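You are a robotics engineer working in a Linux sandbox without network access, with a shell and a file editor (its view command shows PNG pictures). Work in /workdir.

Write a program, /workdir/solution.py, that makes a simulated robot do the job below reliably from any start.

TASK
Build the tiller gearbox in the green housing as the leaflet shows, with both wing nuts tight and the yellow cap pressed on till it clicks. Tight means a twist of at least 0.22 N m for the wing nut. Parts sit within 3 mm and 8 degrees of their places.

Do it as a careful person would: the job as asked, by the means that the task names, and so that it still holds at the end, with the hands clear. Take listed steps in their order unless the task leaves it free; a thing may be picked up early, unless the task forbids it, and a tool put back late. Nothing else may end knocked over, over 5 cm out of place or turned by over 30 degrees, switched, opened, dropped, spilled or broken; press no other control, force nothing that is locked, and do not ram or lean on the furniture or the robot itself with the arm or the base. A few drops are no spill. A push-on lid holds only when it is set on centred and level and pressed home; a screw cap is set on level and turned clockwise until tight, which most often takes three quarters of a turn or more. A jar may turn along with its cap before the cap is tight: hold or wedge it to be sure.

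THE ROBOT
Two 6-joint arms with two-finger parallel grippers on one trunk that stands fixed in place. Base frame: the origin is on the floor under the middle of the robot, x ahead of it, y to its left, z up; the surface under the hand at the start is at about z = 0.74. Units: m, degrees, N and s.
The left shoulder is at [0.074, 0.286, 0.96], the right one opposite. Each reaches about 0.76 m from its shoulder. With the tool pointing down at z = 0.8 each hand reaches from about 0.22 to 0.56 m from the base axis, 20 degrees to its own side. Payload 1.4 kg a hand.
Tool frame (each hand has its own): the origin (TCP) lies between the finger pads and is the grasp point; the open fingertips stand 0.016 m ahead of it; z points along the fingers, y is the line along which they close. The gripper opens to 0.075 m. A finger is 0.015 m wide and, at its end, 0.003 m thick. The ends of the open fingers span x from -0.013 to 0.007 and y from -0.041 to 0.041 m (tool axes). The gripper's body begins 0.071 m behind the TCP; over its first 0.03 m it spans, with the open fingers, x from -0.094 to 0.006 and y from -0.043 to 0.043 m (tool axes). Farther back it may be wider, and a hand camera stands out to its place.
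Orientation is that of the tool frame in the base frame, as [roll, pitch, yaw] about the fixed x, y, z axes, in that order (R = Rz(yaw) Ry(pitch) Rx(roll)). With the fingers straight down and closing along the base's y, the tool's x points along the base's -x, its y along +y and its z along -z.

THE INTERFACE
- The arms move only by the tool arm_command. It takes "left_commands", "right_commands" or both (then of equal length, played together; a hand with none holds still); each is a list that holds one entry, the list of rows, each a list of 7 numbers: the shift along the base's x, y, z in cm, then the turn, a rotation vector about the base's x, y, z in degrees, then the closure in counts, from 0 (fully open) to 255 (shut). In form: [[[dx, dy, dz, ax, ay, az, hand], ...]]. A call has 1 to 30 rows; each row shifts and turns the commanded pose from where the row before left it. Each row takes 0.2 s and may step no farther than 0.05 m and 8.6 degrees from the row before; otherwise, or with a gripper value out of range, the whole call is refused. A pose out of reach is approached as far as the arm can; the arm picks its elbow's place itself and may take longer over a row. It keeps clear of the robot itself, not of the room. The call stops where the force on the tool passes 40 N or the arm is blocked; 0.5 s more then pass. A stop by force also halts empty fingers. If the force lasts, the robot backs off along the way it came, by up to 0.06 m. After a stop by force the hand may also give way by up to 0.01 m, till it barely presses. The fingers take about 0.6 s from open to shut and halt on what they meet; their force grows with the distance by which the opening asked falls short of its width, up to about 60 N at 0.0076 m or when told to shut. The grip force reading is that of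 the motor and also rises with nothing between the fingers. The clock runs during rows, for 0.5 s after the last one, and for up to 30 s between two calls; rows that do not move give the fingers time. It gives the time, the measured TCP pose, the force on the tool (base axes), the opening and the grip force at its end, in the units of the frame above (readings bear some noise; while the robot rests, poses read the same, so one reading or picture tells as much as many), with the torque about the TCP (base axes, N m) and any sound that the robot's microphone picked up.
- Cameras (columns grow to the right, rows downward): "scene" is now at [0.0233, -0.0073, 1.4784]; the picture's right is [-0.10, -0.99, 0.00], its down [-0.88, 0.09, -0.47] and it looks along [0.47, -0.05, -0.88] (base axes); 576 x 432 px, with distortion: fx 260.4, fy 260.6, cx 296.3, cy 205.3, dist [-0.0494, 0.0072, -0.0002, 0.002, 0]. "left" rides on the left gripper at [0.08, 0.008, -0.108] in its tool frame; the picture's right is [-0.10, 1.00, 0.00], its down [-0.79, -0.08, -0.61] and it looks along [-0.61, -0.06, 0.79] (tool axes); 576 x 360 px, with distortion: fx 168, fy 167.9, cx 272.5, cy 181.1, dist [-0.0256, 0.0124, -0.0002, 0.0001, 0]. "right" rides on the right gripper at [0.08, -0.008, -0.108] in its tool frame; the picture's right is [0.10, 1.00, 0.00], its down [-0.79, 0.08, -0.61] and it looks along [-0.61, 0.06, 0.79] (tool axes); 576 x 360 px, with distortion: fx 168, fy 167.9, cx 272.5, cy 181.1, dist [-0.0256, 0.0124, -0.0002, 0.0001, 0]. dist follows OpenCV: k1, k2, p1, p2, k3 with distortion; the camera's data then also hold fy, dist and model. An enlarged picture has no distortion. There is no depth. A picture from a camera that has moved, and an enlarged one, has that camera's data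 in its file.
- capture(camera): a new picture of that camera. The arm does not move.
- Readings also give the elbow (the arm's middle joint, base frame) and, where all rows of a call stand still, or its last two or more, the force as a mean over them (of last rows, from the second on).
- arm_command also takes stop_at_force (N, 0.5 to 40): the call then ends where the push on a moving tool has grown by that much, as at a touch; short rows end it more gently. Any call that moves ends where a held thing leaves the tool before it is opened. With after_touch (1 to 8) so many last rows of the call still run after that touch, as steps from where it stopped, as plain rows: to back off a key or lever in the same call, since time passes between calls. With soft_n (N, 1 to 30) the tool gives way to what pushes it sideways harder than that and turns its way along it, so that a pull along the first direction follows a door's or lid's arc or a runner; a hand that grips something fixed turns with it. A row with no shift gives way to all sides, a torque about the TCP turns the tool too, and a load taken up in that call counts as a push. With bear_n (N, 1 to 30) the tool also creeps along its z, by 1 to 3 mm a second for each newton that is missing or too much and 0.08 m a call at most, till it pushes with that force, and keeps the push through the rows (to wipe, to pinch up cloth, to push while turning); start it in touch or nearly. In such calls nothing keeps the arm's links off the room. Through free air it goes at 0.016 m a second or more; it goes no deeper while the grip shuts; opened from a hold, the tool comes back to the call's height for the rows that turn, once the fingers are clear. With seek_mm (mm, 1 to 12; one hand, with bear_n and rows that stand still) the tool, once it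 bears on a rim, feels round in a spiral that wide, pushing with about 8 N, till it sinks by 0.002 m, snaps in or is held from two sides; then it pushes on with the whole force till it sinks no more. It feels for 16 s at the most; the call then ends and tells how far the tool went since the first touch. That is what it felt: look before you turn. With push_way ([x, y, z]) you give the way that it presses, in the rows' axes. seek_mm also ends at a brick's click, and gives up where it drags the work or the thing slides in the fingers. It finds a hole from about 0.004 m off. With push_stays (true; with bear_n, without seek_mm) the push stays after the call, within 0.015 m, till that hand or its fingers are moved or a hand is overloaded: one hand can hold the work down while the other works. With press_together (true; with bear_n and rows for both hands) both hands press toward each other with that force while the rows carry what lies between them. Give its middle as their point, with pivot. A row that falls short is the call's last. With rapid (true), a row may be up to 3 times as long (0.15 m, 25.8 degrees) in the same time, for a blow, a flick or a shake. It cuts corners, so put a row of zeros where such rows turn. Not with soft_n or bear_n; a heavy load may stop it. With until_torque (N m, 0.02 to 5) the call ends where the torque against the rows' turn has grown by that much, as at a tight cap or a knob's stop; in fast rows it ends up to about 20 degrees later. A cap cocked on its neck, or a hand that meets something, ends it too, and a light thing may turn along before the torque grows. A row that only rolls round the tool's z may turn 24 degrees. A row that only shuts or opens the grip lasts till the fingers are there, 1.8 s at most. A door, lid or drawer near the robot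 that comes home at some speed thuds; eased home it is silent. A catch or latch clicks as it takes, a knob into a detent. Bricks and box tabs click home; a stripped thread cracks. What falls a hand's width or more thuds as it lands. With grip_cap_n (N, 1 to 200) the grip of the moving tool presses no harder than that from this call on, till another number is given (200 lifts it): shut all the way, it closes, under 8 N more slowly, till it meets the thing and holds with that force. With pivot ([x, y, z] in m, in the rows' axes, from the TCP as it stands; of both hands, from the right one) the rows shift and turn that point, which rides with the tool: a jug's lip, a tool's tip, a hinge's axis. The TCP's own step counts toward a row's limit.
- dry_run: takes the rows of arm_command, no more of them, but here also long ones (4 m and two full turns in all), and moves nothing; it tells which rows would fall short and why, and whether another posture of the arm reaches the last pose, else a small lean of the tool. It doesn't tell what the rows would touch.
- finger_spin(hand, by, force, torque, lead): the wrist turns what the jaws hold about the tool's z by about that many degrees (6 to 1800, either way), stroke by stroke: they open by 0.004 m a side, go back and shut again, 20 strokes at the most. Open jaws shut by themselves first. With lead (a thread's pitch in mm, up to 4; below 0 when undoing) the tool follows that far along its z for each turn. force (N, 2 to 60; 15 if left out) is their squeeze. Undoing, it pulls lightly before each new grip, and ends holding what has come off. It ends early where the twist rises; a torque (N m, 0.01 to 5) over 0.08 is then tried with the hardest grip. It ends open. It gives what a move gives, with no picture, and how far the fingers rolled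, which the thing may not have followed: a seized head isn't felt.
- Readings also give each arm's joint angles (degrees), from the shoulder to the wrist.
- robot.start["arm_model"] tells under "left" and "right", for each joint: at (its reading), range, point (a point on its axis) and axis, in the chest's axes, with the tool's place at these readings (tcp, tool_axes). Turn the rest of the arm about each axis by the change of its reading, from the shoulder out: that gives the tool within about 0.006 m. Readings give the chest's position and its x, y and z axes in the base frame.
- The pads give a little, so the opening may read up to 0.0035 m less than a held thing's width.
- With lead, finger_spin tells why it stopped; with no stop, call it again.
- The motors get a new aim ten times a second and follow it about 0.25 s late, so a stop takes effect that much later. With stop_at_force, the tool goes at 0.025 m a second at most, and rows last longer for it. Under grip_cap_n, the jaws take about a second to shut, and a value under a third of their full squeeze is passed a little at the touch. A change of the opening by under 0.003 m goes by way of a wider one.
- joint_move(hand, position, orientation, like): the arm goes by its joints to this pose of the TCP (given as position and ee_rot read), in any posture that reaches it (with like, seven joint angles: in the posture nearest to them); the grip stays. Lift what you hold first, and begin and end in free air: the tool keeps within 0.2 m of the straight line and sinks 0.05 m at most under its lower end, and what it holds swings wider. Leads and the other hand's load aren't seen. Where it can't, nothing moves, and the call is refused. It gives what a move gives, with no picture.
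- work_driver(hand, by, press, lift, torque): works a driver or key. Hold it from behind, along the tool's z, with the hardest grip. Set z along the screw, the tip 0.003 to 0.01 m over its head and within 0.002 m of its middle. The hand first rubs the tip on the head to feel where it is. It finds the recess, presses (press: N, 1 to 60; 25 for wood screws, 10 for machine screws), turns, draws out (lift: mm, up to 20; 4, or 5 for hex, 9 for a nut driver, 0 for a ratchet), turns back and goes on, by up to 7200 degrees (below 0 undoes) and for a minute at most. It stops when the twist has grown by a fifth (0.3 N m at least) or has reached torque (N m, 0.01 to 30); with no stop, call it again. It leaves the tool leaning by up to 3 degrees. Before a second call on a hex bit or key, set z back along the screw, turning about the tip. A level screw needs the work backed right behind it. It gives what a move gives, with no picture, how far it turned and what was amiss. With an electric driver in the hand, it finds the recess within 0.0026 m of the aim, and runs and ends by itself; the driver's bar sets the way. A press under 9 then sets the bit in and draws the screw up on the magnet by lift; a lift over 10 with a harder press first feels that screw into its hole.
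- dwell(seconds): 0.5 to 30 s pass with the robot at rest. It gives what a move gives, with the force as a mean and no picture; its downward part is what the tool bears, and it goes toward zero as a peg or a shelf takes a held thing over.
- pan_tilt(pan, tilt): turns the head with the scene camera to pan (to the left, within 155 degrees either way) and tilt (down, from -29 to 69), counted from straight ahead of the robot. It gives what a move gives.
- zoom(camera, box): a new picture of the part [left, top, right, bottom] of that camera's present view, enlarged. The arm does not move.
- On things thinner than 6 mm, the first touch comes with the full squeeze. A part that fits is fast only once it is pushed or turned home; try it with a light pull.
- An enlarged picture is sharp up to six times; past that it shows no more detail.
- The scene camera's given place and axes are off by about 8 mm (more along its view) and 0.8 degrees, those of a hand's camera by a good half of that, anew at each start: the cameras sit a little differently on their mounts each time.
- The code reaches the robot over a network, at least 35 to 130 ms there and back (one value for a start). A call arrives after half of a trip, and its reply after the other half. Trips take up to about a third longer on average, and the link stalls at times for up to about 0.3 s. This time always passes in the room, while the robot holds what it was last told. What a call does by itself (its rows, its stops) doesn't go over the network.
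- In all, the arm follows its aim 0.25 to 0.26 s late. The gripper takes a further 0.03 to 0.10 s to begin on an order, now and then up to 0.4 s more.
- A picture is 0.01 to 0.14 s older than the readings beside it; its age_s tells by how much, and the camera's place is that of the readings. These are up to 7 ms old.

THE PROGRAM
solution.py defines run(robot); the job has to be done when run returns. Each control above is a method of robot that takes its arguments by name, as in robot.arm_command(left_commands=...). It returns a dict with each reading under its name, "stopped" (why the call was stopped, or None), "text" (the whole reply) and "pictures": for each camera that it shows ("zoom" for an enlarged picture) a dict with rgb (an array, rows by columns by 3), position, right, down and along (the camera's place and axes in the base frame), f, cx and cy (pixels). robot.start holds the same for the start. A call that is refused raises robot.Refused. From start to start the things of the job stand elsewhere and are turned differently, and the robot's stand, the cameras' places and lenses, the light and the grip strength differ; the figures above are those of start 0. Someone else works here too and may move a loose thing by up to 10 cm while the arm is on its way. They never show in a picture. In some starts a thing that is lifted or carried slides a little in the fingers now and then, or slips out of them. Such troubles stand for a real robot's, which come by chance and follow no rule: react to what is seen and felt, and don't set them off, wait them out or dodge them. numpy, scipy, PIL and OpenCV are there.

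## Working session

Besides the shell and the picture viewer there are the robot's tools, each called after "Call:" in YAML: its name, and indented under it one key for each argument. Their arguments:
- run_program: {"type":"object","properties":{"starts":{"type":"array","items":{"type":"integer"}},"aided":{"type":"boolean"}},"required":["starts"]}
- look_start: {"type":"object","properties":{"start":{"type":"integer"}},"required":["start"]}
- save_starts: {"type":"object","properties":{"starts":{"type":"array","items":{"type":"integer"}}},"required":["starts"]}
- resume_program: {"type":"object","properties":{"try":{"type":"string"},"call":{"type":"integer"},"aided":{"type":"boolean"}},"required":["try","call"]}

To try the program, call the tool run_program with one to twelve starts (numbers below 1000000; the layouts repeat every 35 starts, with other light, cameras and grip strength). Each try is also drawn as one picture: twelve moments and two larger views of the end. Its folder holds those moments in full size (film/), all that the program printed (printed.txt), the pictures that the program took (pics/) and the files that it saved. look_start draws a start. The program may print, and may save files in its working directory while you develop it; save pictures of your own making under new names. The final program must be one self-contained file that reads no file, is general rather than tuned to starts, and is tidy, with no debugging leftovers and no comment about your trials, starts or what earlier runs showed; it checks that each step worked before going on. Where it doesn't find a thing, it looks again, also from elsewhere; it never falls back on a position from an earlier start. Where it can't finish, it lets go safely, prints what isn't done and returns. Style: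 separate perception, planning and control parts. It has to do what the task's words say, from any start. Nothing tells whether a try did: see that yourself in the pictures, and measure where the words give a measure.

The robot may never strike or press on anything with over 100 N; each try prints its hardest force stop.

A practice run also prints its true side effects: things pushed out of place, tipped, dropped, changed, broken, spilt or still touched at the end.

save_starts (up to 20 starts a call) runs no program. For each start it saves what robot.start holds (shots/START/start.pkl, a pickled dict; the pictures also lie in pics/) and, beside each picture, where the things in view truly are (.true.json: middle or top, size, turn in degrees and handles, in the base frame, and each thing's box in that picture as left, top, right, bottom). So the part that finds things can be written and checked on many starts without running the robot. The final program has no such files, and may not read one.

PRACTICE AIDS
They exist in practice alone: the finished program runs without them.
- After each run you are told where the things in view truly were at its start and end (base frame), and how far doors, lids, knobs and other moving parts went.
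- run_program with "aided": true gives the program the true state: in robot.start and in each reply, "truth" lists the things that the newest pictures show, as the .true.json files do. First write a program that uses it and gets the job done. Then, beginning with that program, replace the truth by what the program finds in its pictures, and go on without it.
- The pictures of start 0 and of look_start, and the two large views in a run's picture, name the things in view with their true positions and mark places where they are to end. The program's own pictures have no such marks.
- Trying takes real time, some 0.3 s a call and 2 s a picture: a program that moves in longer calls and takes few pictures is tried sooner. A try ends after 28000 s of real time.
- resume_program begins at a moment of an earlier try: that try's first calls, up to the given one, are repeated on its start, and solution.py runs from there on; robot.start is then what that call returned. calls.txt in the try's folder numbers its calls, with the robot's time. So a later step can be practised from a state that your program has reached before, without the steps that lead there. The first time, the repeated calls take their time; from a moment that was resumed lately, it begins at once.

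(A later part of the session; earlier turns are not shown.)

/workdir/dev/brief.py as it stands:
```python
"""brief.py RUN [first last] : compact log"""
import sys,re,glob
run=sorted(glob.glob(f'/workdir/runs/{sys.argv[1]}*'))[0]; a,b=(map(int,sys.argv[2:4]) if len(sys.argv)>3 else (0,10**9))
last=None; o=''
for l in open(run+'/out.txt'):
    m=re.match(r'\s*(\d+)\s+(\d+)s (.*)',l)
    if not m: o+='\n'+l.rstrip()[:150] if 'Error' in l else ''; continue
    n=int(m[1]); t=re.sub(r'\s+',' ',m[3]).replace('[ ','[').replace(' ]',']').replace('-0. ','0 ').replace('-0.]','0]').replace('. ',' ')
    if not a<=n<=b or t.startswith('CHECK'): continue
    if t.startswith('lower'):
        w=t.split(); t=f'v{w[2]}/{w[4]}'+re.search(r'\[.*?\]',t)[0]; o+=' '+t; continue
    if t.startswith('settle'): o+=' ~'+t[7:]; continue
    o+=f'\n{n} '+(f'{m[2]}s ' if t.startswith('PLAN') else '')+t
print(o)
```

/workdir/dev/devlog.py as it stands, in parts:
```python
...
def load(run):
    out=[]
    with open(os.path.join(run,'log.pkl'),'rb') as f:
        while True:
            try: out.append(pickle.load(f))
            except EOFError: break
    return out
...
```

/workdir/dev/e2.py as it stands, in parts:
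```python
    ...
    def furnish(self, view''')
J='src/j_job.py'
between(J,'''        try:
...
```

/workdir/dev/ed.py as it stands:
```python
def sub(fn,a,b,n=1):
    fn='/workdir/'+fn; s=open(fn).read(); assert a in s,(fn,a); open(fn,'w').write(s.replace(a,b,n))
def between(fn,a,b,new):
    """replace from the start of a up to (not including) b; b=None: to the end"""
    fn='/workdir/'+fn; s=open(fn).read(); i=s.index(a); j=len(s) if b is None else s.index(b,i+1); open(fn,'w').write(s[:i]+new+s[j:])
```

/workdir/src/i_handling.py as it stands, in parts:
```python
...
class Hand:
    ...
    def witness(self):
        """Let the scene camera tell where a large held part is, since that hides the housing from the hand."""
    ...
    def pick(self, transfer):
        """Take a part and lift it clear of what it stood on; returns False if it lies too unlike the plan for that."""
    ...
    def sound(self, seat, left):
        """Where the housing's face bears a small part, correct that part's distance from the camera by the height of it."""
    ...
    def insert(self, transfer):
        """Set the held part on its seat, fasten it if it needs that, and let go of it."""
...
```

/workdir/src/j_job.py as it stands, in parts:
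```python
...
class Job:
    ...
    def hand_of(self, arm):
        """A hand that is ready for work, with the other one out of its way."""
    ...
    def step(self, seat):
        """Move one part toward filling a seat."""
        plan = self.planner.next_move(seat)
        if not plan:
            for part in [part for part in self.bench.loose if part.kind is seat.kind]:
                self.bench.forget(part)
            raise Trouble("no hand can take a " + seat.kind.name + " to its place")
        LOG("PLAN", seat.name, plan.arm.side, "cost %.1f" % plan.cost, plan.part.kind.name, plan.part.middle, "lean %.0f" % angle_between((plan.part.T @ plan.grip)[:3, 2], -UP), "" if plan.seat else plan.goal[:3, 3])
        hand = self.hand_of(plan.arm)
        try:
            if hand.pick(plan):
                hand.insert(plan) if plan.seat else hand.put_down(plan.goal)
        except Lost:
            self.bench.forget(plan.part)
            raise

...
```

```bash
cd /workdir; cat > dev/b.sh <<'E'
#!/bin/bash
# b.sh RUN [first last]: terse log
python3 /workdir/dev/brief.py "$@" | grep -v "^[0-9]* stock\|farther" | cut -c1-${W:-260} | sed -E 's/ \[0\.[0-9]+ 0\.[0-9]+ [0-9.]+ [0-9.]+ [0-9.]+ [0-9.]+ ?\]//'
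E
chmod +x dev/b.sh; sed -i "s|run=sorted(glob.glob(f'/workdir/runs/{sys.argv\[1\]}\*'))\[0\]|run=(glob.glob(f'/workdir/runs/{sys.argv[1]}') or sorted(glob.glob(f'/workdir/runs/{sys.argv[1]}*')))[0]|" dev/brief.py; for s in 18 2 1; do echo == $s; dev/b.sh 031_start$s 37 999; done
```

```text
== 18

39 find dowel 0.58 132 [3.9 -1.7 4.3 -1 -1.7 0.] ~[0.9 0 1.6]
41 gripped 8.6 of 10.0
43 held dowel 0.61 80 [0.2 0.5 2.5 -0.9 4.2 -0.1]
46 held dowel 0.70 80 [-1 0 2.4 1.6 1.8 0]
47 fix 0.85 526 [-1.1 0.5 1.4 -0.5 -0.2 0.2] ~[-1.6 -1.5 -2.5] ~[2.1 -0.4 0.5] ~[0.5 0.5 2.5] ~[-1 -1 -0.7]
52 held dowel 0.66 76 [-1.5 0.1 2.5 0.9 0.1 0]
53 fix 0.86 511 [1.4 -0.9 0.2 -0.2 -0.3 -0.1] v7.9/5.8[-2.2 0.1] v6.8/-1.2[-3.3 0.2]
55 sounded -2.9 -> -2.9 ~[0.4 -0.5 1.4]
57 held dowel 0.65 79 [-1.2 0 1.4 1.2 -2.1 -0.1]
58 fix 0.85 512 [-0.3 0.2 0.4 -0.1 0 0.] v8.9/4.6[-1 0.3]
59 sounded -0.8 -> -0.4
60 grope 3 [0.2 0.2 -3.9] [-0.5 0 -0.3] v-0.1/-3.1[-1.1 0.2]
63 fix 0.85 613 [-0.5 -0.5 0.4 -0.2 0.1 0.]
64 check 0.63 102 [-0.3 -0.2 0.3 -1.1 -0.2 0]
64 279s PLAN near dowel left cost 19.0 dowel [0.287 -0.085 0.745] lean 0 [0.406 0.314 0.745]
68 fix 0.73 951 [-5.8 9.3 -3.3 0.2 2.9 0.4]
70 fix 0.77 836 [3.8 -0.6 1.9 0.2 -0.1 0.3]
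72 fix 0.78 806 [2.7 3 -1.6 0.6 -0.5 0.1]
74 find dowel 0.52 124 [-1.7 -6.2 0.5 1.7 -1.5 -0.2] ~[-1.2 1.8 -1.6] ~[-1.2 2.2 -1.] ~[-0.9 0.8 -1.1]
78 gripped 8.8 of 10.0
81 held dowel 0.50 50 [0.5 -0.2 -1.8 0 -3.6 0.8]
89 389s PLAN near dowel left cost 11.6 dowel [0.404 0.326 0.745] lean 30 
91 find dowel 0.61 108 [-4 -0.8 10 0.8 0.3 0.9] ~[1.2 1.2 0.7] ~[-0.5 0.7 -0.4]
94 gripped 8.0 of 10.0
96 held dowel 0.60 59 [-2.4 -1.6 6.6 2.2 -5.1 -3.8]
99 held dowel 0.55 79 [2.5 1.2 -0.5 -4.3 5.1 6.7]
100 fix 0.57 712 [-0.8 -3.3 1.6 -0.2 0.3 0.3] ~[0.6 -1.3 0.8] ~[-0.5 0.9 -1.3] ~[-0.7 0.8 -1.] ~[0.3 0.2 0.9]
105 held dowel 0.49 103 [4.1 1.4 -5.5 -2.5 1 4.2]
106 fix 0.54 543 [1.1 1.1 -0.9 0.2 0.3 0.2] v11.0/6.4[-2.1 0.2]
107 sounded 1.3 -> -0.2
108 grope 3 [-0.2 1.2 -8.6] [-0.1 0 -0.7]
109 grope 4.5 [1.1 1.2 -8.8] [-1.5 0 0.9]
110 grope 6 [-0.4 0.1 -8.7] [-0.6 0.2 0.4]
111 grope 7.5 [2.1 -0.4 -8.4] [-2.2 1.2 -0.3] v8.7/1.4[-2.9 2.]
113 grope 3 [1.1 1.4 -8.5] [-1.3 0.9 -0.2]
114 grope 4.5 [2.4 -3.7 -2.7] [0.1 0.1 0.2] v2.1/-4.3[-1.4 -0.7]
117 fix 0.59 462 [0.3 0.1 -0.1 0 0.2 -0.1]
118 check 0.46 62 [0.1 0 0.1 0.2 1 8.]
118 466s PLAN gasket right cost 1.5 gasket [0.301 0.177 0.758] lean 10 
121 find gasket 0.78 428 [-3.6 3.6 3.9 0.7 0.2 0.3] ~[1.1 0.3 0.3]
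123 gripped 7.7 of 8.9
126 held gasket 0.72 325 [1.1 -0.2 -0.8 0.2 0.3 0.1]
128 held gasket 0.70 327 [0.2 0.1 -0.3 -0.2 0.3 0.2]
129 fix 0.78 630 [-0.6 -2.1 -2.4 -0.4 -0.2 -0.1]
130 witness 0.75 0.69 260 [0 0.1 0.1] [-0.6 -0.8 -1.5 -0.3 -0.4 0.1] [1.67 0.46 2.55 0.79 0.97 0.51] ~[-1.8 -0.5 -3.7 -2.3 -0.5 -3.8] ~[-0.3 0.6 -1.8 0.4 0.5 -0.6] ~[-0.5 0.4 0 -0.2 0.4 0.3]
134 held gasket 0.72 327 [0.1 0 0 0.1 0.1 -0.1]
135 fix 0.81 579 [0.1 2.1 1.1 0.2 -0.8 0.5]
136 witness 0.76 0.72 245 [0 0.1 0.2] [0.9 0.7 -0.3 0 -0.3 0.1] [1.68 0.47 2.66 0.82 0.98 0.52] v29.7/28.2[0.5 0.8] v22.9/21.2[0.4 0.7] v16.2/14.2[0.6 0.6] v8.8/7.2[0.2 1.5] v5.5/0.2[-0.9 1.4]
143 fix 0.71 432 [0.5 -1.5 0.1 0 -0.6 -0.3]
143 check 0.79 294 [-0.3 -0.1 0.1 -0.1 -0.1 0.1]
== 2

38 find dowel 0.52 102 [-4 -5.1 -5.4 0.1 -0.2 0.]
40 find dowel 0.53 132 [1.9 -0.1 5.1 0.3 -2 0.] ~[-0.8 0.6 -1.5]
42 gripped 8.6 of 10.0
45 held dowel 0.62 70 [-3 -0.2 3 -1.6 1.6 -0.4]
48 held dowel 0.52 71 [-0.6 -0.4 0.2 2.4 -0.3 0.6]
49 fix 0.79 719 [-1.4 -0.9 -1 -0.3 -0.5 0.3] ~[-1.2 1.5 -5.1] ~[0.2 -0.5 -0.4]
52 held dowel 0.58 72 [-0.1 0 0.3 0 0.1 0]
53 fix 0.78 686 [-0.2 -1.1 0.7 -0.2 -0.2 -0.1] v7.8/6.1[-0.3 0] v5.1/-0.9[-1.9 2.2]
56 grope 3 [0.2 -0.8 -0.9] [-0.6 0.5 -0.9] v-2.9/-6.1[-1.3 -1.]
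59 fix 0.81 708 [0.6 0.2 0.2 -0.1 -0.3 0.1]
60 check 0.58 101 [-0.6 0.2 -0.8 0.8 0.6 -8.]
60 269s PLAN near dowel right cost 5.2 dowel [0.66 -0.347 0.752] lean 39 
63 fix 0.80 1080 [-3.7 37.2 3.1 5 -0.3 -1.2]
65 fix 0.82 919 [2.2 1.2 2.9 -0.4 -0.5 0.1]
67 fix 0.78 824 [1.3 -1.6 -0.3 -0.1 -0.1 -0.4]
69 find dowel 0.63 124 [-0.9 -2.8 4.4 -0.9 0 0.] ~[0.3 -1.3 -0.1]
71 gripped 8.6 of 10.0
74 held dowel 0.60 79 [1.3 0 -3.4 -0.1 -3 0.1]
76 held dowel 0.72 81 [2.4 -0.3 -3.4 -0.1 0.8 0.1]
77 fix 0.74 785 [-1.8 -0.1 0.4 0.2 0.1 0.] ~[-0.7 -0.8 -2.3] ~[-0.8 0.6 -0.2] ~[-0.3 0.9 0.] ~[-0.5 -0.2 -0.6]
82 held dowel 0.62 81 [2.2 -0.3 -2.8 0.5 2.6 -0.4]
83 fix 0.73 715 [0.8 0.9 1.5 0.2 -0.1 0] v9.1/5.7[-2.3 -1.6] v8.8/-1.3[-3.9 -1.6]
85 sounded -0.9 -> -1.3 ~[-1 -0.4 -0.7] ~[1 0.6 0.4] ~[-0.3 -0.5 -0.4]
89 held dowel 0.67 84 [1.2 -0.2 -2 -0.3 -1.7 0.2]
90 fix 0.72 708 [-0.1 0 0.1 0.1 0.1 0.1] v9.5/7.0[-0.3 -0.6] v9.2/0.0[-1.8 -1.9]
92 sounded -0.5 -> -0.5
93 grope 3 [-3.5 -0.9 -9.5] [-0.9 -1.5 0.9]
94 grope 4.5 [-3 0 -9.5] [-0.2 0.4 1.6]
95 grope 6 [0.8 0 -1.8] [-0.2 0.6 -1.3] v1.0/-5.2[-1.6 0.]
98 fix 0.73 806 [-0.7 1.2 0.6 0.2 0 0.3]
99 check 0.66 82 [0.4 0.5 0.7 -0.6 -0.3 0.]
99 377s PLAN gasket left cost 1.0 gasket [0.304 0.269 0.758] lean 1 
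103 find gasket 0.77 394 [1.4 4.5 -2.9 1.9 0.9 -0.2] ~[-0.4 -0.8 -1.3]
105 gripped 8.2 of 8.9
107 held gasket 0.70 320 [-1 -0.3 -0.1 -0.3 0.2 0.6]
109 held gasket 0.70 322 [0.1 0.1 -0.2 0.2 0.2 -0.1]
110 fix 0.72 617 [1.2 -0.1 2 0.7 0 -0.2]
111 witness 0.77 0.73 280 [0 0 -0.2] [-0.6 -0.6 0.3 -0.9 -1.3 -0.3] [1.31 0.25 2.01 0.75 0.93 0.48] ~[0.8 -1.2 0.1 0.1 -1.2 0.6] ~[0 1.5 -0.7 0.3 1.5 -1.9] ~[-0.8 0.2 -0.5 -0.9 0.2 -0.6] ~[0.4 -1.1 1 0.7 -1.1 1.2]
116 held gasket 0.71 320 [0 0 -0.1 0.2 0 -0.1]
117 fix 0.73 596 [0.3 1.9 0.2 0.7 0 0.2]
118 witness 0.78 0.74 280 [0 0 -0.1] [-0.5 0.3 -0.4 -0.6 -1.2 -0.2] [1.27 0.26 1.99 0.76 0.92 0.5] v32.6/30.2[0 0.4] v33.0/23.2[-1.7 1.3]
121 grope 3 [-1.9 0.2 -32.8] [0 0.1 0.6]
122 grope 4.5 [1.8 0.9 -33.] [0.1 1.1 0.9]
123 grope 6 [3.5 -1 -24.] [-2.9 2.6 -0.4] v18.8/17.0[-1 -0.1] v13.3/10.0[-1.2 0.4] v5.3/3.0[-0.7 0.7] v3.5/-4.0[-1 1.4]
129 fix 0.75 409 [0.24 0.38 0.55 0.39 0.52 0.24]
129 check 0.65 297 [0.3 0.6 0.2 0.4 -0.3 0.]
== 1

38 find dowel 0.53 124 [-0.4 -1 5 1.7 1.4 0] ~[2 -2.3 4.4] ~[-0.9 -0.3 0.6]
41 gripped 8.4 of 10.0
41 TROUBLE far dowel a pose is out of reach ~[-2.4 -0.1 -1.5] ~[2.3 -1.1 1.6] ~[0.2 -1.1 0.1] v2.8/0.9[-0.3 0] v-2.4/-6.1[-0.9 1.6] v-2.8/-13.1[-1.1 1.7]
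70 293s PLAN far dowel left cost 3.3 dowel [0.29 0.014 0.752] lean 15 
72 find dowel 0.60 132 [-2.8 1.8 1.5 -0.1 1.3 0] ~[-0.8 -1.3 0.1] ~[0.8 0.1 -0.1]
75 gripped 8.5 of 10.0
77 held dowel 0.65 77 [-5.5 -0.6 7.1 0.9 1 0.3]
80 held dowel 0.61 73 [-0.6 0.4 0.2 -2.3 -0.5 -0.6]
81 fix 0.83 620 [1 1.7 0.7 0.2 -0.2 0.3] ~[-0.4 3 -3.4] ~[1.8 -0.5 1.8] ~[-0.4 -0.1 -1.]
85 held dowel 0.65 72 [0.2 -0.3 0.1 1.5 1.3 0.4]
86 fix 0.84 562 [-0.8 -0.2 0.3 0.1 0 -0.1] v9.6/6.9[-1.8 -0.3] v8.7/-0.1[-2.8 1.3]
88 sounded -1.0 -> -0.9
89 grope 3 [-1.2 -1.6 -5.2] [0.3 -0.2 -0.1] v2.7/-1.8[-1.5 -1.6]
92 fix 0.84 632 [-0.3 -0.7 0 -0.1 0 0]
93 check 0.61 108 [-0.1 0.6 2.1 0.9 1.4 7.9]
96 fix 0.82 698 [1.3 2.2 0 -0.5 0.2 0.2]
97 check 0.72 118 [0.5 -0.6 1.7 -1.8 -2.6 -7.9]
97 356s PLAN near dowel right cost 1.7 dowel [0.452 -0.379 0.752] lean 10 
100 fix 0.76 871 [10.3 4.4 9.7 2.1 -1.7 -2.2]
102 fix 0.78 870 [2.5 0.7 1.7 0 -0.4 -0.3]
104 fix 0.80 781 [4.4 -2.6 -0.9 -0.3 -0.8 -0.3]
106 find dowel 0.42 132 [-1.6 -2.7 0 -0.6 -0.9 0.] ~[0.5 -1.5 0.8] ~[-0.6 0.9 0]
109 gripped 8.6 of 10.0
111 held dowel 0.67 79 [-0.4 -0.4 3 1.7 3.1 0.3]
114 held dowel 0.56 85 [-0.2 0 -1.2 -0.8 -3.7 -0.2]
115 fix 0.81 548 [-2.9 4.8 1.7 1 0 0.1] ~[-1.9 0.4 -2.8] ~[2.1 -0.1 0.6] ~[1.3 1.1 1.3] ~[1.1 -0.5 -0.9]
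120 held dowel 0.57 75 [3.3 0.1 -4.3 -0.6 0.8 -0.1]
121 fix 0.81 527 [0.6 -1.3 -0.4 0.2 -0.1 -0.1] v11.3/9.3[-0.3 0.2] v5.3/2.3[-1.2 -0.3] v1.0/-4.7[-1 -0.6]
126 fix 0.81 615 [0.21 0.2 0.45 0.35 0.4 0.21]
127 check 0.65 104 [0.9 0.1 0.7 -1.1 -2 -8.]
127 419s PLAN gasket left cost 1.0 gasket [0.344 0.388 0.758] lean 0 
130 find gasket 0.79 422 [-1.8 -0.5 -0.6 -0.2 0.2 -0.2] ~[-1.9 -1.7 -1.7] ~[2 0.4 1.5] ~[1.3 0.8 -1.] ~[-0.8 -0.8 -0.4]
135 gripped 8.2 of 8.9
137 held gasket 0.73 331 [-2 0.1 -1.3 0 -0.4 -0.1]
140 held gasket 0.73 328 [0 0.1 0 0 0 0.1]
141 fix 0.79 679 [-0.6 -1.5 0 0.3 -0.6 -0.1]
142 witness 0.79 0.70 302 [0 0 -0.1] [-0.7 -0.4 1.2 -0.6 -0.2 -0.2] [4.23 1.47 6.25 0.87 0.92 0.6] ~[0.3 -0.4 -2.1 0.1 -0.4 -2.] ~[1.4 0.9 -0.1 1.9 0.9 0.7] ~[0 -0.5 -0.9 0.2 -0.5 -1.2]
146 held gasket 0.71 328 [-0.1 0 0.1 -0.1 0.1 0]
147 fix 0.79 712 [0.3 1.6 -0.1 0.5 -0.5 0.3]
148 witness 0.79 0.69 298 [-0.1 0 0.1] [-0.5 0.3 0.5 -0.4 -0.1 -0.2] [4.52 1.55 6.87 0.93 0.98 0.61] v33.8/30.8[-0.9 -0.1] v28.7/23.8[-0.6 -0.9]
151 grope 3 [0.9 -0.8 -21.4] [-1.7 0.8 -0.4] v17.6/14.4[-1 -1.] v10.6/7.4[-2 -1.7] v5.7/0.4[-0.9 -0.2]
156 fix 0.82 436 [-0.9 -1.2 0.2 -0.1 -0.1 -0.3]
156 check 0.71 331
```

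```bash
cd /workdir; dev/b.sh 031_start1 28 42; sed -n 1,85p src/f_kinematics.py | sed -n 6,85p; python3 - <<'E'
import sys; sys.path.insert(0,'dev')
from vis import *
L=load('/workdir/runs/031_start1')
for e in L[37:46]:
    if 'left_joint angles' in e[3]: print(e[0],e[1],e[3]['left_joint angles'],e[3]['left_position'],e[3]['left_ee_rot'])
E
```

```text
30 133s PLAN far dowel left cost 2.9 dowel [0.346 -0.193 0.761] lean 25 
32 fix 0.84 1063 [-6.8 -6.3 -4.7 0.1 3.1 -0.6]
34 fix 0.83 928 [0.9 -0.9 0.6 0.1 0.2 -0.1]
36 fix 0.82 839 [-1 1.7 0.4 0.3 -0.3 0.3]
38 find dowel 0.53 124 [-0.4 -1 5 1.7 1.4 0] ~[2 -2.3 4.4] ~[-0.9 -0.3 0.6]
41 gripped 8.4 of 10.0
41 TROUBLE far dowel a pose is out of reach

def turns(axis, radians):
    """Rotation matrices about one axis for an array of angles."""
    K = np.cross(np.eye(3), axis)
    a = np.asarray(radians)[..., None, None]
    return np.eye(3) + np.sin(a) * K + (1 - np.cos(a)) * K @ K


def signed_angle(axis, a, b):
    """The angle in radians about an axis that brings a nearest to b."""
    return np.arctan2(np.cross(a, b) @ axis, (a * b).sum(-1) - (a @ axis) * (b @ axis))


def undone(R, v):
    return np.einsum("...ji,...j->...i", R, v)


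class Kinematics:
    """One arm: a turning base, three parallel hinges, and two wrist joints whose axes cross."""

    JOINTS = [0, 1, 3, 4, 5, 6]

    def __init__(self, model, chest):
        self.at = np.radians(model["at"])[self.JOINTS]
        self.range = np.radians(model["range"])[self.JOINTS]
        self.points = np.array(model["point"])[self.JOINTS] + chest
        self.axes = np.array([unit(model["axis"][k]) for k in self.JOINTS])
        u, _, vt = np.linalg.svd(np.array(model["tool_axes"]).T)
        self.tool = pose(np.array(model["tcp"]) + chest, u @ vt)
        self.base = self.points[0]
        self.wrist = self.points[5] + self.axes[5] * ((self.points[4] - self.points[5]) @ self.axes[5])

    def forward(self, q):
        """The tool's pose for each set of joint angles."""
        q = np.asarray(q)
        T = self.tool
        for k in range(5, -1, -1):
            step = np.zeros(q.shape[:-1] + (4, 4))
            step[..., :3, :3] = turns(self.axes[k], q[..., k] - self.at[k])
            step[..., :3, 3], step[..., 3, 3] = self.points[k] - step[..., :3, :3] @ self.points[k], 1
            T = step @ T
        return T

    def jacobian(self, q, point):
        """How a point that rides with the tool shifts and turns with each joint."""
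        T = self.forward(q)
        return np.array([difference(moved @ inv(T) @ pose(point), pose(point))
                         for moved in self.forward(q + 1e-4 * np.eye(6))]).T / 1e-4

    def inverse(self, T):
        """Joint angles for each pose, with the elbow up; NaN where the arm is too short."""
        T, hinge = np.asarray(T), self.axes[1]
        R = T[..., :3, :3] @ self.tool[:3, :3].T
        wrist = T[..., :3, 3] + R @ (self.wrist - self.tool[:3, 3]) - self.base
        first = signed_angle(self.axes[0], self.wrist - self.base, wrist)
        base_turn = turns(self.axes[0], first)
        wrist, R = undone(base_turn, wrist) + self.base, np.swapaxes(base_turn, -1, -2) @ R
        forward = np.sign(self.axes[5] @ self.tool[:3, 2]) * self.axes[5]
        pitch = signed_angle(hinge, forward, R @ forward)
        pitch_turn = turns(hinge, pitch)
        R = np.swapaxes(pitch_turn, -1, -2) @ R
        fifth = signed_angle(self.axes[4], forward, R @ forward)
        sixth = signed_angle(self.axes[5], self.axes[4], undone(turns(self.axes[4], fifth), R @ self.axes[4]))
        span = wrist - pitch_turn @ (self.wrist - self.points[3]) - self.points[1]
        upper, fore = self.points[2] - self.points[1], self.points[3] - self.points[2]
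        bent = signed_angle(hinge, upper, fore)
        cosine = ((span ** 2).sum(-1) - upper @ upper - fore @ fore) / (2 * np.linalg.norm(upper) * np.linalg.norm(fore))
        elbow = np.sign(bent) * np.arccos(np.where(np.abs(cosine) <= 1, cosine, np.nan)) - bent
        shoulder = signed_angle(hinge, upper + turns(hinge, elbow) @ fore, span)
        q = np.stack([first, shoulder, elbow, pitch - shoulder - elbow, fifth, sixth], -1) + self.at
        middle = self.range.mean(1)
        return middle + wrap(q - middle, 2 * np.pi)

    def slack(self, q):
        """How many degrees the tightest joint is from its end; 2 mm of spare reach count as a degree."""
        upper, fore = self.points[2] - self.points[1], self.points[3] - self.points[2]
        span = np.linalg.norm(upper + turns(self.axes[1], q[..., 2] - self.at[2]) @ fore, axis=-1)
        spare = (np.linalg.norm(upper) + np.linalg.norm(fore) - span) / (2 * MM)
        joints = np.degrees(np.minimum(q - self.range[:, 0], self.range[:, 1] - q).min(-1))
        return np.nan_to_num(np.minimum(joints, spare), nan=-90)
37 arm_command [59.7, 62.4, 0.0, 49.6, 46.3, 91.2, 5.6] [0.3377, -0.1772, 0.807] [-179.0, 21.7, 126.3]
39 arm_command [59.5, 79.5, 0.0, 23.5, 58.2, 91.1, 5.5] [0.3468, -0.19, 0.7701] [-179.2, 18.8, 126.3]
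40 arm_command [59.4, 79.2, 0.0, 23.2, 57.9, 91.1, 5.7] [0.3496, -0.1919, 0.7737] [-179.1, 19.6, 126.6]
41 arm_command [59.4, 78.6, 0.0, 24.7, 57.2, 91.1, 5.7] [0.3492, -0.1912, 0.7732] [-179.1, 19.5, 126.7]
42 arm_command [59.4, 78.6, 0.0, 24.7, 57.2, 91.1, 5.7] [0.3493, -0.1912, 0.7734] [-179.1, 19.6, 126.7]
43 arm_command [59.3, 65.2, 0.0, 41.1, 54.4, 91.1, 5.6] [0.3401, -0.1733, 0.8183] [-179.2, 19.3, 126.7]
44 arm_command [44.8, 34.3, 0.0, 103.4, 45.4, 64.1, -90.4] [0.296, 0.0193, 0.7947] [-176.8, 25.8, 46.3]
45 arm_command [44.8, 36.6, 0.0, 104.3, 41.4, 63.9, -90.5] [0.298, 0.0166, 0.7767] [-177.6, 26.1, 45.8]
```

```bash
cd /workdir; python3 - <<'E'
import sys; sys.path.insert(0,'dev')
from ed import *
sub('src/j_job.py','''        hand = self.hand_of(plan.arm)
        try:
            if hand.pick(plan):''','''        well_founded, hand = self.hands[plan.arm].aligned or plan.cost < 2, self.hand_of(plan.arm)
        try:
            if well_founded and hand.pick(plan):''')
sub('src/j_job.py','''"""Move one part toward filling a seat."""''','''"""Move one part toward filling a seat. A strained plan is dropped if it was made before its arm's errors were known."""''')
E
echo '{"skip":[0,1,2,3,4,5,6,7],"troubles":4,"minutes":35}' > dev/opt.json
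```

```text
(no output)
```

Call:
run_program:
  starts: [19,7]

```text
start 19: the program ran to its end; ended at 208 s after 98 calls; force stops 0; side effects: none; picture: runs/032_start19/film.png
truly, at the start (base frame, m): flanged bush middle [0.259, 0.025, 0.751], turned 152.0 degrees; flanged bush middle [0.518, -0.044, 0.751], turned 152.0 degrees; flanged bush middle [0.532, -0.159, 0.751], turned 111.0 degrees; input pinion middle [0.514, 0.123, 0.78], turned -3.0 degrees; double gear middle [0.297, -0.206, 0.781], turned 116.0 degrees; output gear middle [0.419, -0.331, 0.793], turned 47.0 degrees; dowel pin middle [0.427, -0.138, 0.761], turned 55.0 degrees; dowel pin middle [0.208, -0.077, 0.752], turned -59.0 degrees; red housing gasket middle [0.25, 0.33, 0.758], turned -90.0 degrees; gear cover middle [0.443, 0.306, 0.761], turned -63.0 degrees; wing nut middle [0.173, 0.044, 0.749], turned -145.0 degrees; wing nut middle [0.53, 0.037, 0.749], turned 57.0 degrees; yellow blanking cap middle [0.31, -0.321, 0.754], turned -180.0 degrees; gearbox leaflet middle [0.679, -0.039, 0.873], turned -90.0 degrees
truly, at the end (base frame, m): flanged bush middle [0.259, 0.025, 0.751], turned 152.0 degrees; flanged bush middle [0.518, -0.044, 0.751], turned 152.0 degrees; flanged bush middle [0.532, -0.159, 0.751], turned 111.0 degrees; input pinion middle [0.514, 0.123, 0.78], turned -3.0 degrees; double gear middle [0.297, -0.206, 0.781], turned 116.0 degrees; output gear middle [0.419, -0.331, 0.793], turned 47.0 degrees; dowel pin middle [0.427, -0.138, 0.761], turned 55.0 degrees; dowel pin middle [0.208, -0.077, 0.752], turned -59.0 degrees; red housing gasket middle [0.285, 0.319, 0.752], turned -92.0 degrees; gear cover middle [0.443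, 0.306, 0.761], turned -63.0 degrees; wing nut middle [0.173, 0.044, 0.749], turned -145.0 degrees; wing nut middle [0.53, 0.037, 0.749], turned 57.0 degrees; yellow blanking cap middle [0.31, -0.321, 0.754], turned -180.0 degrees
At the gasket: the arm was stopped: stopped in row 8 (left hand): the held thing left the tool; the commanded pose is now the measured one.
At the gasket: no hand can take a gasket to its place.
At the gasket: no hand can take a gasket to its place.
At the gasket: no hand can take a gasket to its place.
()
         ~~^^
  File "solution.py", line 18, in <lambda>
    h.guarded(lambda: g['run'](robot))
                      ~~~~~~~~^^^^^^^
  File "/workdir/src/j_job.py", line 100, in run
    while left and job.fill(left[0]):
                   ~~~~~~~~^^^^^^^^^
  File "/workdir/src/j_job.py", line 88, in fill
    LOG("TROUBLE", seat.name, trouble)
    ~~~^^^^^^^^^^^^^^^^^^^^^^^^^^^^^^^
  File "solution.py", line 14, in LOG
    if n[0]>=OPT.get('troubles',3): raise Abort('too many troubles')
                                    ^^^^^^^^^^^^^^^^^^^^^^^^^^^^^^^^
<run_path>.Abort: too many troubles

start 7: the program ran to its end; ended at 794 s after 322 calls; force stops 1, the hardest at 41 N; side effects: none; picture: runs/032_start7/film.png
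truly, at the start (base frame, m): flanged bush middle [0.292, -0.237, 0.76], turned -51.0 degrees; flanged bush middle [0.22, 0.008, 0.751], turned -19.0 degrees; flanged bush middle [0.203, -0.325, 0.751], turned 126.0 degrees; input pinion middle [0.376, -0.22, 0.789], turned 152.0 degrees; double gear middle [0.339, -0.399, 0.781], turned -168.0 degrees; output gear middle [0.569, -0.399, 0.784], turned 129.0 degrees; dowel pin middle [0.503, -0.083, 0.752], turned -67.0 degrees; dowel pin middle [0.463, -0.113, 0.752], turned -102.0 degrees; red housing gasket middle [0.25, 0.28, 0.758], turned -90.0 degrees; gear cover middle [0.466, 0.341, 0.761], turned 17.0 degrees; wing nut middle [0.515, 0.059, 0.749], turned -68.0 degrees; wing nut middle [0.196, -0.045, 0.749], turned 12.0 degrees; yellow blanking cap middle [0.531, -0.013, 0.745], turned -23.0 degrees
truly, at the end (base frame, m): flanged bush middle [0.292, -0.237, 0.76], turned -51.0 degrees; flanged bush middle [0.22, 0.008, 0.751], turned -19.0 degrees; flanged bush middle [0.203, -0.325, 0.751], turned 126.0 degrees; input pinion middle [0.376, -0.22, 0.789], turned 152.0 degrees; double gear middle [0.339, -0.399, 0.781], turned -168.0 degrees; output gear middle [0.569, -0.399, 0.784], turned 129.0 degrees; dowel pin middle [0.503, -0.083, 0.752], turned -67.0 degrees; dowel pin middle [0.463, -0.113, 0.752], turned -102.0 degrees; red housing gasket middle [0.37, -0.02, 0.785], turned 90.0 degrees; gear cover middle [0.369, -0.02, 0.807], turned -90.0 degrees; wing nut middle [0.37, 0.076, 0.818], turned 17.0 degrees; wing nut middle [0.424, 0.076, 0.756], turned -37.0 degrees; yellow blanking cap middle [0.531, -0.013, 0.745], turned -23.0 degrees; gearbox leaflet middle [0.698, 0.013, 0.873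], turned -97.0 degrees
At the left wing nut: the left wing nut is not on its seat.
At the left wing nut: the arm was stopped: stopped in row 3 (left hand): the force on the tool passed its limit at 41 N (the readings are from after the stop); the commanded pose is now the measured one.
While getting clear: the arm was stopped: stopped in row 12 (left hand): the held thing left the tool; the commanded pose is now the measured one.
At the right wing nut: the wing nut is not where it was seen.
At the right wing nut: no hand can take a wing nut to its place.
()
         ~~^^
  File "solution.py", line 18, in <lambda>
    h.guarded(lambda: g['run'](robot))
                      ~~~~~~~~^^^^^^^
  File "/workdir/src/j_job.py", line 100, in run
    while left and job.fill(left[0]):
                   ~~~~~~~~^^^^^^^^^
  File "/workdir/src/j_job.py", line 88, in fill
    LOG("TROUBLE", seat.name, trouble)
    ~~~^^^^^^^^^^^^^^^^^^^^^^^^^^^^^^^
  File "solution.py", line 14, in LOG
    if n[0]>=OPT.get('troubles',3): raise Abort('too many troubles')
                                    ^^^^^^^^^^^^^^^^^^^^^^^^^^^^^^^^
<run_path>.Abort: too many troubles
```

```bash
cd /workdir; dev/b.sh 032_start19; echo; dev/b.sh 032_start7 | grep -v "swing to" 
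```

```text
13 housing [0.367 0.026 0.74] -90.3 leaflet 0.76 [0.066 0.3 0.131] 3
32 fix 0.80 1107 [8 -5.5 1.5 -1.3 -1.7 4.4]
34 fix 0.83 884 [2 -0.9 1.8 -0.4 0 0]
36 fix 0.81 828 [3.6 1.3 -0.8 0.2 -0.4 0.3]
38 scanned [0.437 0.095 0.75] []
38 107s PLAN gasket left cost 1.0 gasket [0.249 0.326 0.758] lean 0 
40 find gasket 0.80 423 [-3.9 -1.7 0 -0.2 0.3 0.1] ~[0.8 0.5 1.1]
42 gripped 7.8 of 8.9
44 held gasket 0.78 285 [-2.3 0 -0.1 -0.3 -0.1 0.1]
45 HEARD None stopped in row 8 (left hand): the held thing left the tool; the commanded pose is now the 
45 TROUBLE gasket the arm was stopped: stopped in row 8 (left hand): the held thing left the tool; the commanded pose is now the measured one
64 TROUBLE gasket no hand can take a gasket to its place
81 TROUBLE gasket no hand can take a gasket to its place
98 TROUBLE gasket no hand can take a gasket to its place
98 Traceback (most recent call last):


13 housing [0.368 -0.026 0.74] -90.0 leaflet 0.79 [-0.031 0.312 0.134] 3
30 58s PLAN gasket left cost 1.0 gasket [0.248 0.274 0.758] lean 0 
32 fix 0.84 1074 [-4.7 26.9 -3.2 3.7 3 -5.2]
34 fix 0.85 849 [2 2.4 1 0.2 0 0.2]
36 fix 0.83 834 [0 2.9 0.9 0.1 -0.2 -0.2]
38 find gasket 0.84 378 [2.9 1.3 -2.8 -0.1 0.1 0.2] ~[1.4 0.6 -0.7] ~[0.2 -0.1 0.8]
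41 gripped 8.1 of 8.9
43 held gasket 0.84 315 [1.1 -0.1 -0.8 -0.4 -0.1 0.]
46 held gasket 0.76 317 [0.1 0.1 -0.1 0.2 0.1 -0.2]
47 fix 0.79 627 [-0.9 0.5 1.4 0.6 -0.6 -0.3]
48 witness 0.79 0.65 235 [0.3 0.1 -0.2] [-0.3 0.2 -0.2 -0.6 -0.9 -0.2] [1.57 0.31 2.88 0.96 1.22 0.53] ~[-0.8 0.3 -1.3 -1 0.3 -2.1] ~[1.7 -1 1 1.2 -1 1.9] ~[0.3 -0.2 0.7 0.7 -0.2 0.9]
52 held gasket 0.76 319 [0.1 0 -0.1 0.1 0 0.]
53 fix 0.78 600 [0.9 0.7 0.3 0.1 -0.5 0.1]
54 witness 0.78 0.62 235 [0.2 0.1 -0.1] [0.3 0.1 -0.5 -0.4 -0.7 -0.1] [1.53 0.32 2.8 0.98 1.29 0.54] v32.7/29.5[-1.3 0.7] v25.1/22.5[-0.7 1.] v18.4/15.5[-1.4 1.4] v11.5/8.5[-1.6 2.1] v5.2/1.5[-1.6 1.7] v5.1/-5.5[-1.7 1.7]
62 fix 0.73 425 [-1.7 0.4 0.8 0.2 0.1 -0.1]
62 check 0.75 332 [-0.2 -0.4 0 0.1 0 -0.3]
62 113s PLAN cover left cost 0.9 cover [0.463 0.334 0.762] lean 9 
65 find cover 0.75 752 [1.9 7.3 -2 -0.1 -0.4 0.1]
67 find cover 0.73 747 [-1.1 -0.6 0.7 0 0.1 -0.2] ~[1.9 0.5 -0.4] ~[0.4 -0.7 0.2]
70 gripped 27.3 of 27.6
73 held cover 0.64 691 [0 0 -0.2 -0.1 -0.2 0.1]
75 held cover 0.67 692 [0.2 0 -0.1 0 -0.1 -0.1]
76 fix 0.71 443 [-0.8 -2.3 2 -0.2 -0.4 -0.3]
77 witness 0.65 0.59 778 [0.1 0.1 0.] [-0.3 -0.3 -0.9 -0.5 -0.6 -0.1] ~[1.9 1.5 -0.4 2.2 1.5 -0.5] ~[0.6 -0.8 -0.6 0.8 -0.8 -0.2] ~[0 -0.1 -1.3 -0.1 -0.1 -1.1]
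81 held cover 0.67 698 [0.1 0 -0.1 0 0 0.]
82 fix 0.69 388 [1.9 1.2 0.2 0.1 -0.8 0.2]
83 witness 0.65 0.58 776 [0.1 0.1 0.] [0.3 0.5 -0.7 -0.2 -0.5 0] v41.5/40.8[1.1 0.3] v33.4/33.8[-0.1 0.1] v27.3/26.8[-1 0.1] v20.1/19.8[-0.5 0.1] v14.2/12.8[-1.1 -0.3] v6.8/5.8[-0.9 -0.1] v0.5/-1.2[-1.4 -0.3]
92 fix 0.58 291 [-1 -0.7 -0.2 -0.2 0.4 -0.3]
92 check 0.67 655 [-0.6 0.2 -0.5 -0.1 0.4 -0.1]
92 162s PLAN left wing nut left cost 3.7 wing nut [0.512 0.052 0.75] lean 16 
94 find wing nut 0.57 257 [1 5.2 2.9 -0.1 1.1 1.3] ~[0.6 0.9 -0.8]
96 gripped 14.4 of 16.0
99 held wing nut 0.35 230 [-3.1 0.3 -0.9 -0.8 -1.7 4.6]
101 held wing nut 0.50 233 [-2.3 -0.3 4.4 1.2 0.3 0]
102 fix 0.65 516 [-0.3 -1.1 -0.7 -0.5 -0.3 -0.2] ~[-1.6 1.8 -3.1] ~[0.1 0.4 -1.3]
105 held wing nut 0.47 232 [-0.9 -0.1 1.4 0.1 0.1 0.]
106 fix 0.64 474 [1.9 1.9 0.5 -0.2 -0.2 0.3] v7.4/6.1[0.6 1.3] v7.2/-0.9[-0.3 1.]
110 pull: rose 0.7 [-1.6 0.6 -5.6]
113  nut 0.57 [0 -0.9 6.7] lag -2
116  nut 0.55 [-1.1 -1.9 7.1] lag -1
119  nut 0.57 [-0.6 -0.8 5.7] lag -0
122  nut 0.55 [-0.8 -0.9 5.1] lag 1
125  nut 0.56 [-1.3 -1.6 4.9] lag -1
128  nut 0.55 [-0.9 -1.1 4.] lag 0
131  nut 0.56 [-1.3 -1.1 3.4] lag -0
134  nut 0.56 [-0.7 -0.3 1.9] lag 1
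137  nut 0.55 [-0.5 -0.5 1.9] lag -0
140  nut 0.54 [0.1 0.2 0.9] lag -0
143  nut 0.54 [-0.2 -0.8 -0.1] lag 0
146  nut 0.53 [-0.4 0.2 -0.8] lag -0
147 HEARD None stopped in row 6 (left hand): the torque grew by the amount asked; the commanded pose is n
149  nut 0.45 [-2.1 -1.9 0.5] lag 20
151  nut 0.55 [-0.4 -1.8 -0.3] lag -1
152 HEARD None stopped in row 9 (left hand): the torque grew by the amount asked; the commanded pose is n
154 fix 0.65 658 [-1.8 -2.3 -0.7 0 0 -0.3]
155 check 0.27 260 [0 1.1 0.9 0.3 -0.1 2.4]
157 fix 0.64 455 [3.7 2 -0.2 -0.5 -0.4 0.6]
158 check 0.30 236 [-0.5 -0.8 -2.6 -0.6 -0.1 4.2]
161 fix 0.58 798 [-2 0.7 -0.9 0.1 -0.7 -0.3]
162 check 0.19 236 [0.6 0.4 -0.9 -0.2 0.1 2.5]
162 TROUBLE left wing nut the left wing nut is not on its seat
179 379s PLAN left wing nut left cost 4.5 wing nut [0.368 0.07 0.818] lean 0 
181 find wing nut 0.58 273 [1 -1.4 3.1 -1 0.1 0.4] ~[1 -0.7 0.7]
183 gripped 15.3 of 16.0
186 held wing nut 0.61 230 [0.2 -0.1 1.4 1.2 -0.8 1.2]
187 HEARD None stopped in row 3 (left hand): the force on the tool passed its limit at 41 N (the readings
187 TROUBLE left wing nut the arm was stopped: stopped in row 3 (left hand): the force on the tool passed its limit at 41 N (the readings are from after the stop); the commanded pose is now the measured one
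190 HEARD None stopped in row 12 (left hand): the held thing left the tool; the commanded pose is now the
209 confirm wing nut [0.4 0.077 0.757] t0 0.43 0.12
209 confirm wing nut [0.399 0.077 0.759] t23 0.42 0.08
209 confirm wing nut [0.396 0.075 0.757] t180 0.36 0.12
209 scanned [0.4 0.077 0.757] ['wing nut']
212 fix 0.70 1240 [1.9 0.1 -0.7 -1.1 0.6 -0.3]
214 fix 0.65 1027 [1.7 0.9 0 -0.2 -0.2 -0.2]
216 fix 0.59 843 [0.6 -2.3 -0.4 -0.4 -0.5 -0.1]
218 scanned [0.438 -0.096 0.75] ['wing nut']
220 scanned [0.573 -0.187 0.75] ['wing nut']
223 scanned [0.19 0.316 0.75] ['wing nut']
225 scanned [0.19 0.226 0.75] ['wing nut']
228 scanned [0.363 -0.627 0.75] ['wing nut']
232 scanned [0.2 0.05 0.74] ['wing nut']
236 scanned [0.2 -0.15 0.74] []
236 630s PLAN left wing nut left cost 14.5 wing nut [0.189 -0.053 0.761] lean 15 [0.387 0.424 0.74]
239 find wing nut 0.44 155 [3.7 0.6 -7.9 0.5 -0.5 1.2]
241 find wing nut 0.38 190 [3.5 -1 -10.2 0.9 0.2 1.4] ~[4.5 -5 1.6] ~[1.2 -0.8 0.3] ~[0.8 0 -0.3]
245 gripped 15.1 of 16.0
247 held wing nut 0.39 194 [0.2 -0.1 0.2 0.8 -0.8 2.7]
253 671s PLAN left wing nut left cost 6.6 wing nut [0.389 0.424 0.749] lean 0 
255 find wing nut 0.55 273 [-0.4 2.3 3.1 0.1 -0.7 -0.5] ~[3.9 -3.5 1.3] ~[0.2 -0.7 -0.2]
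258 gripped 14.5 of 16.0
260 held wing nut 0.49 217 [0.4 0.2 0.5 -1.2 -0.2 5.1]
262 held wing nut 0.48 218 [-0.9 -0.2 1 0.8 -1.2 0.2]
263 fix 0.59 618 [-1 -2.5 0.7 -0.8 0.2 -0.2] ~[1.7 1.5 -4.] ~[1.5 1.9 -3.7] ~[0.8 1 -3.4] ~[0.7 1.4 -3.4]
268 held wing nut 0.50 219 [-0.4 -0.1 0.5 0.5 0.1 -0.3]
269 fix 0.60 596 [0.9 0 0.5 -0.3 -0.1 -0.1] v15.7/9.1[1.2 1.9]
272 pull: rose 7.5 [-3.2 0.3 -0.6]
278 held wing nut 0.47 219 [-0.1 -0.1 0.2 0.6 0.2 0.3]
279 fix 0.59 580 [-1 2.3 -0.2 -0.1 0.4 0.1] v11.8/6.5[-4.8 5.8]
282 pull: rose 4.3 [-2.3 -2.5 -4.9]
288  nut 0.58 [-0.1 -2.9 2.] lag -6
289 HEARD None stopped in row 4 (left hand): the torque grew by the amount asked; the commanded pose is n
291  nut 0.49 [-1.8 -2.6 3.1] lag 26
295  nut 0.58 [-1.4 -2.7 3.5] lag 1
296 HEARD None stopped in row 10 (left hand): the torque grew by the amount asked; the commanded pose is 
298 fix 0.66 830 [-1.8 -2.5 0.9 -0.1 0.2 -0.3]
299 check 0.42 274 [-0.7 1 1.4 -1.1 0.7 -1.3]
299 876s PLAN right wing nut right cost 22.5 wing nut [0.194 -0.052 0.75] lean 19 [0.268 0.004 0.74]
302 find wing nut 0.01 172 [21.1 16.5 0.4 0 -0.1 0.9]
302 TROUBLE right wing nut the wing nut is not where it was seen
322 scanned [0.438 0.044 0.75] []
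322 TROUBLE right wing nut no hand can take a wing nut to its place
322 Traceback (most recent call last):
```

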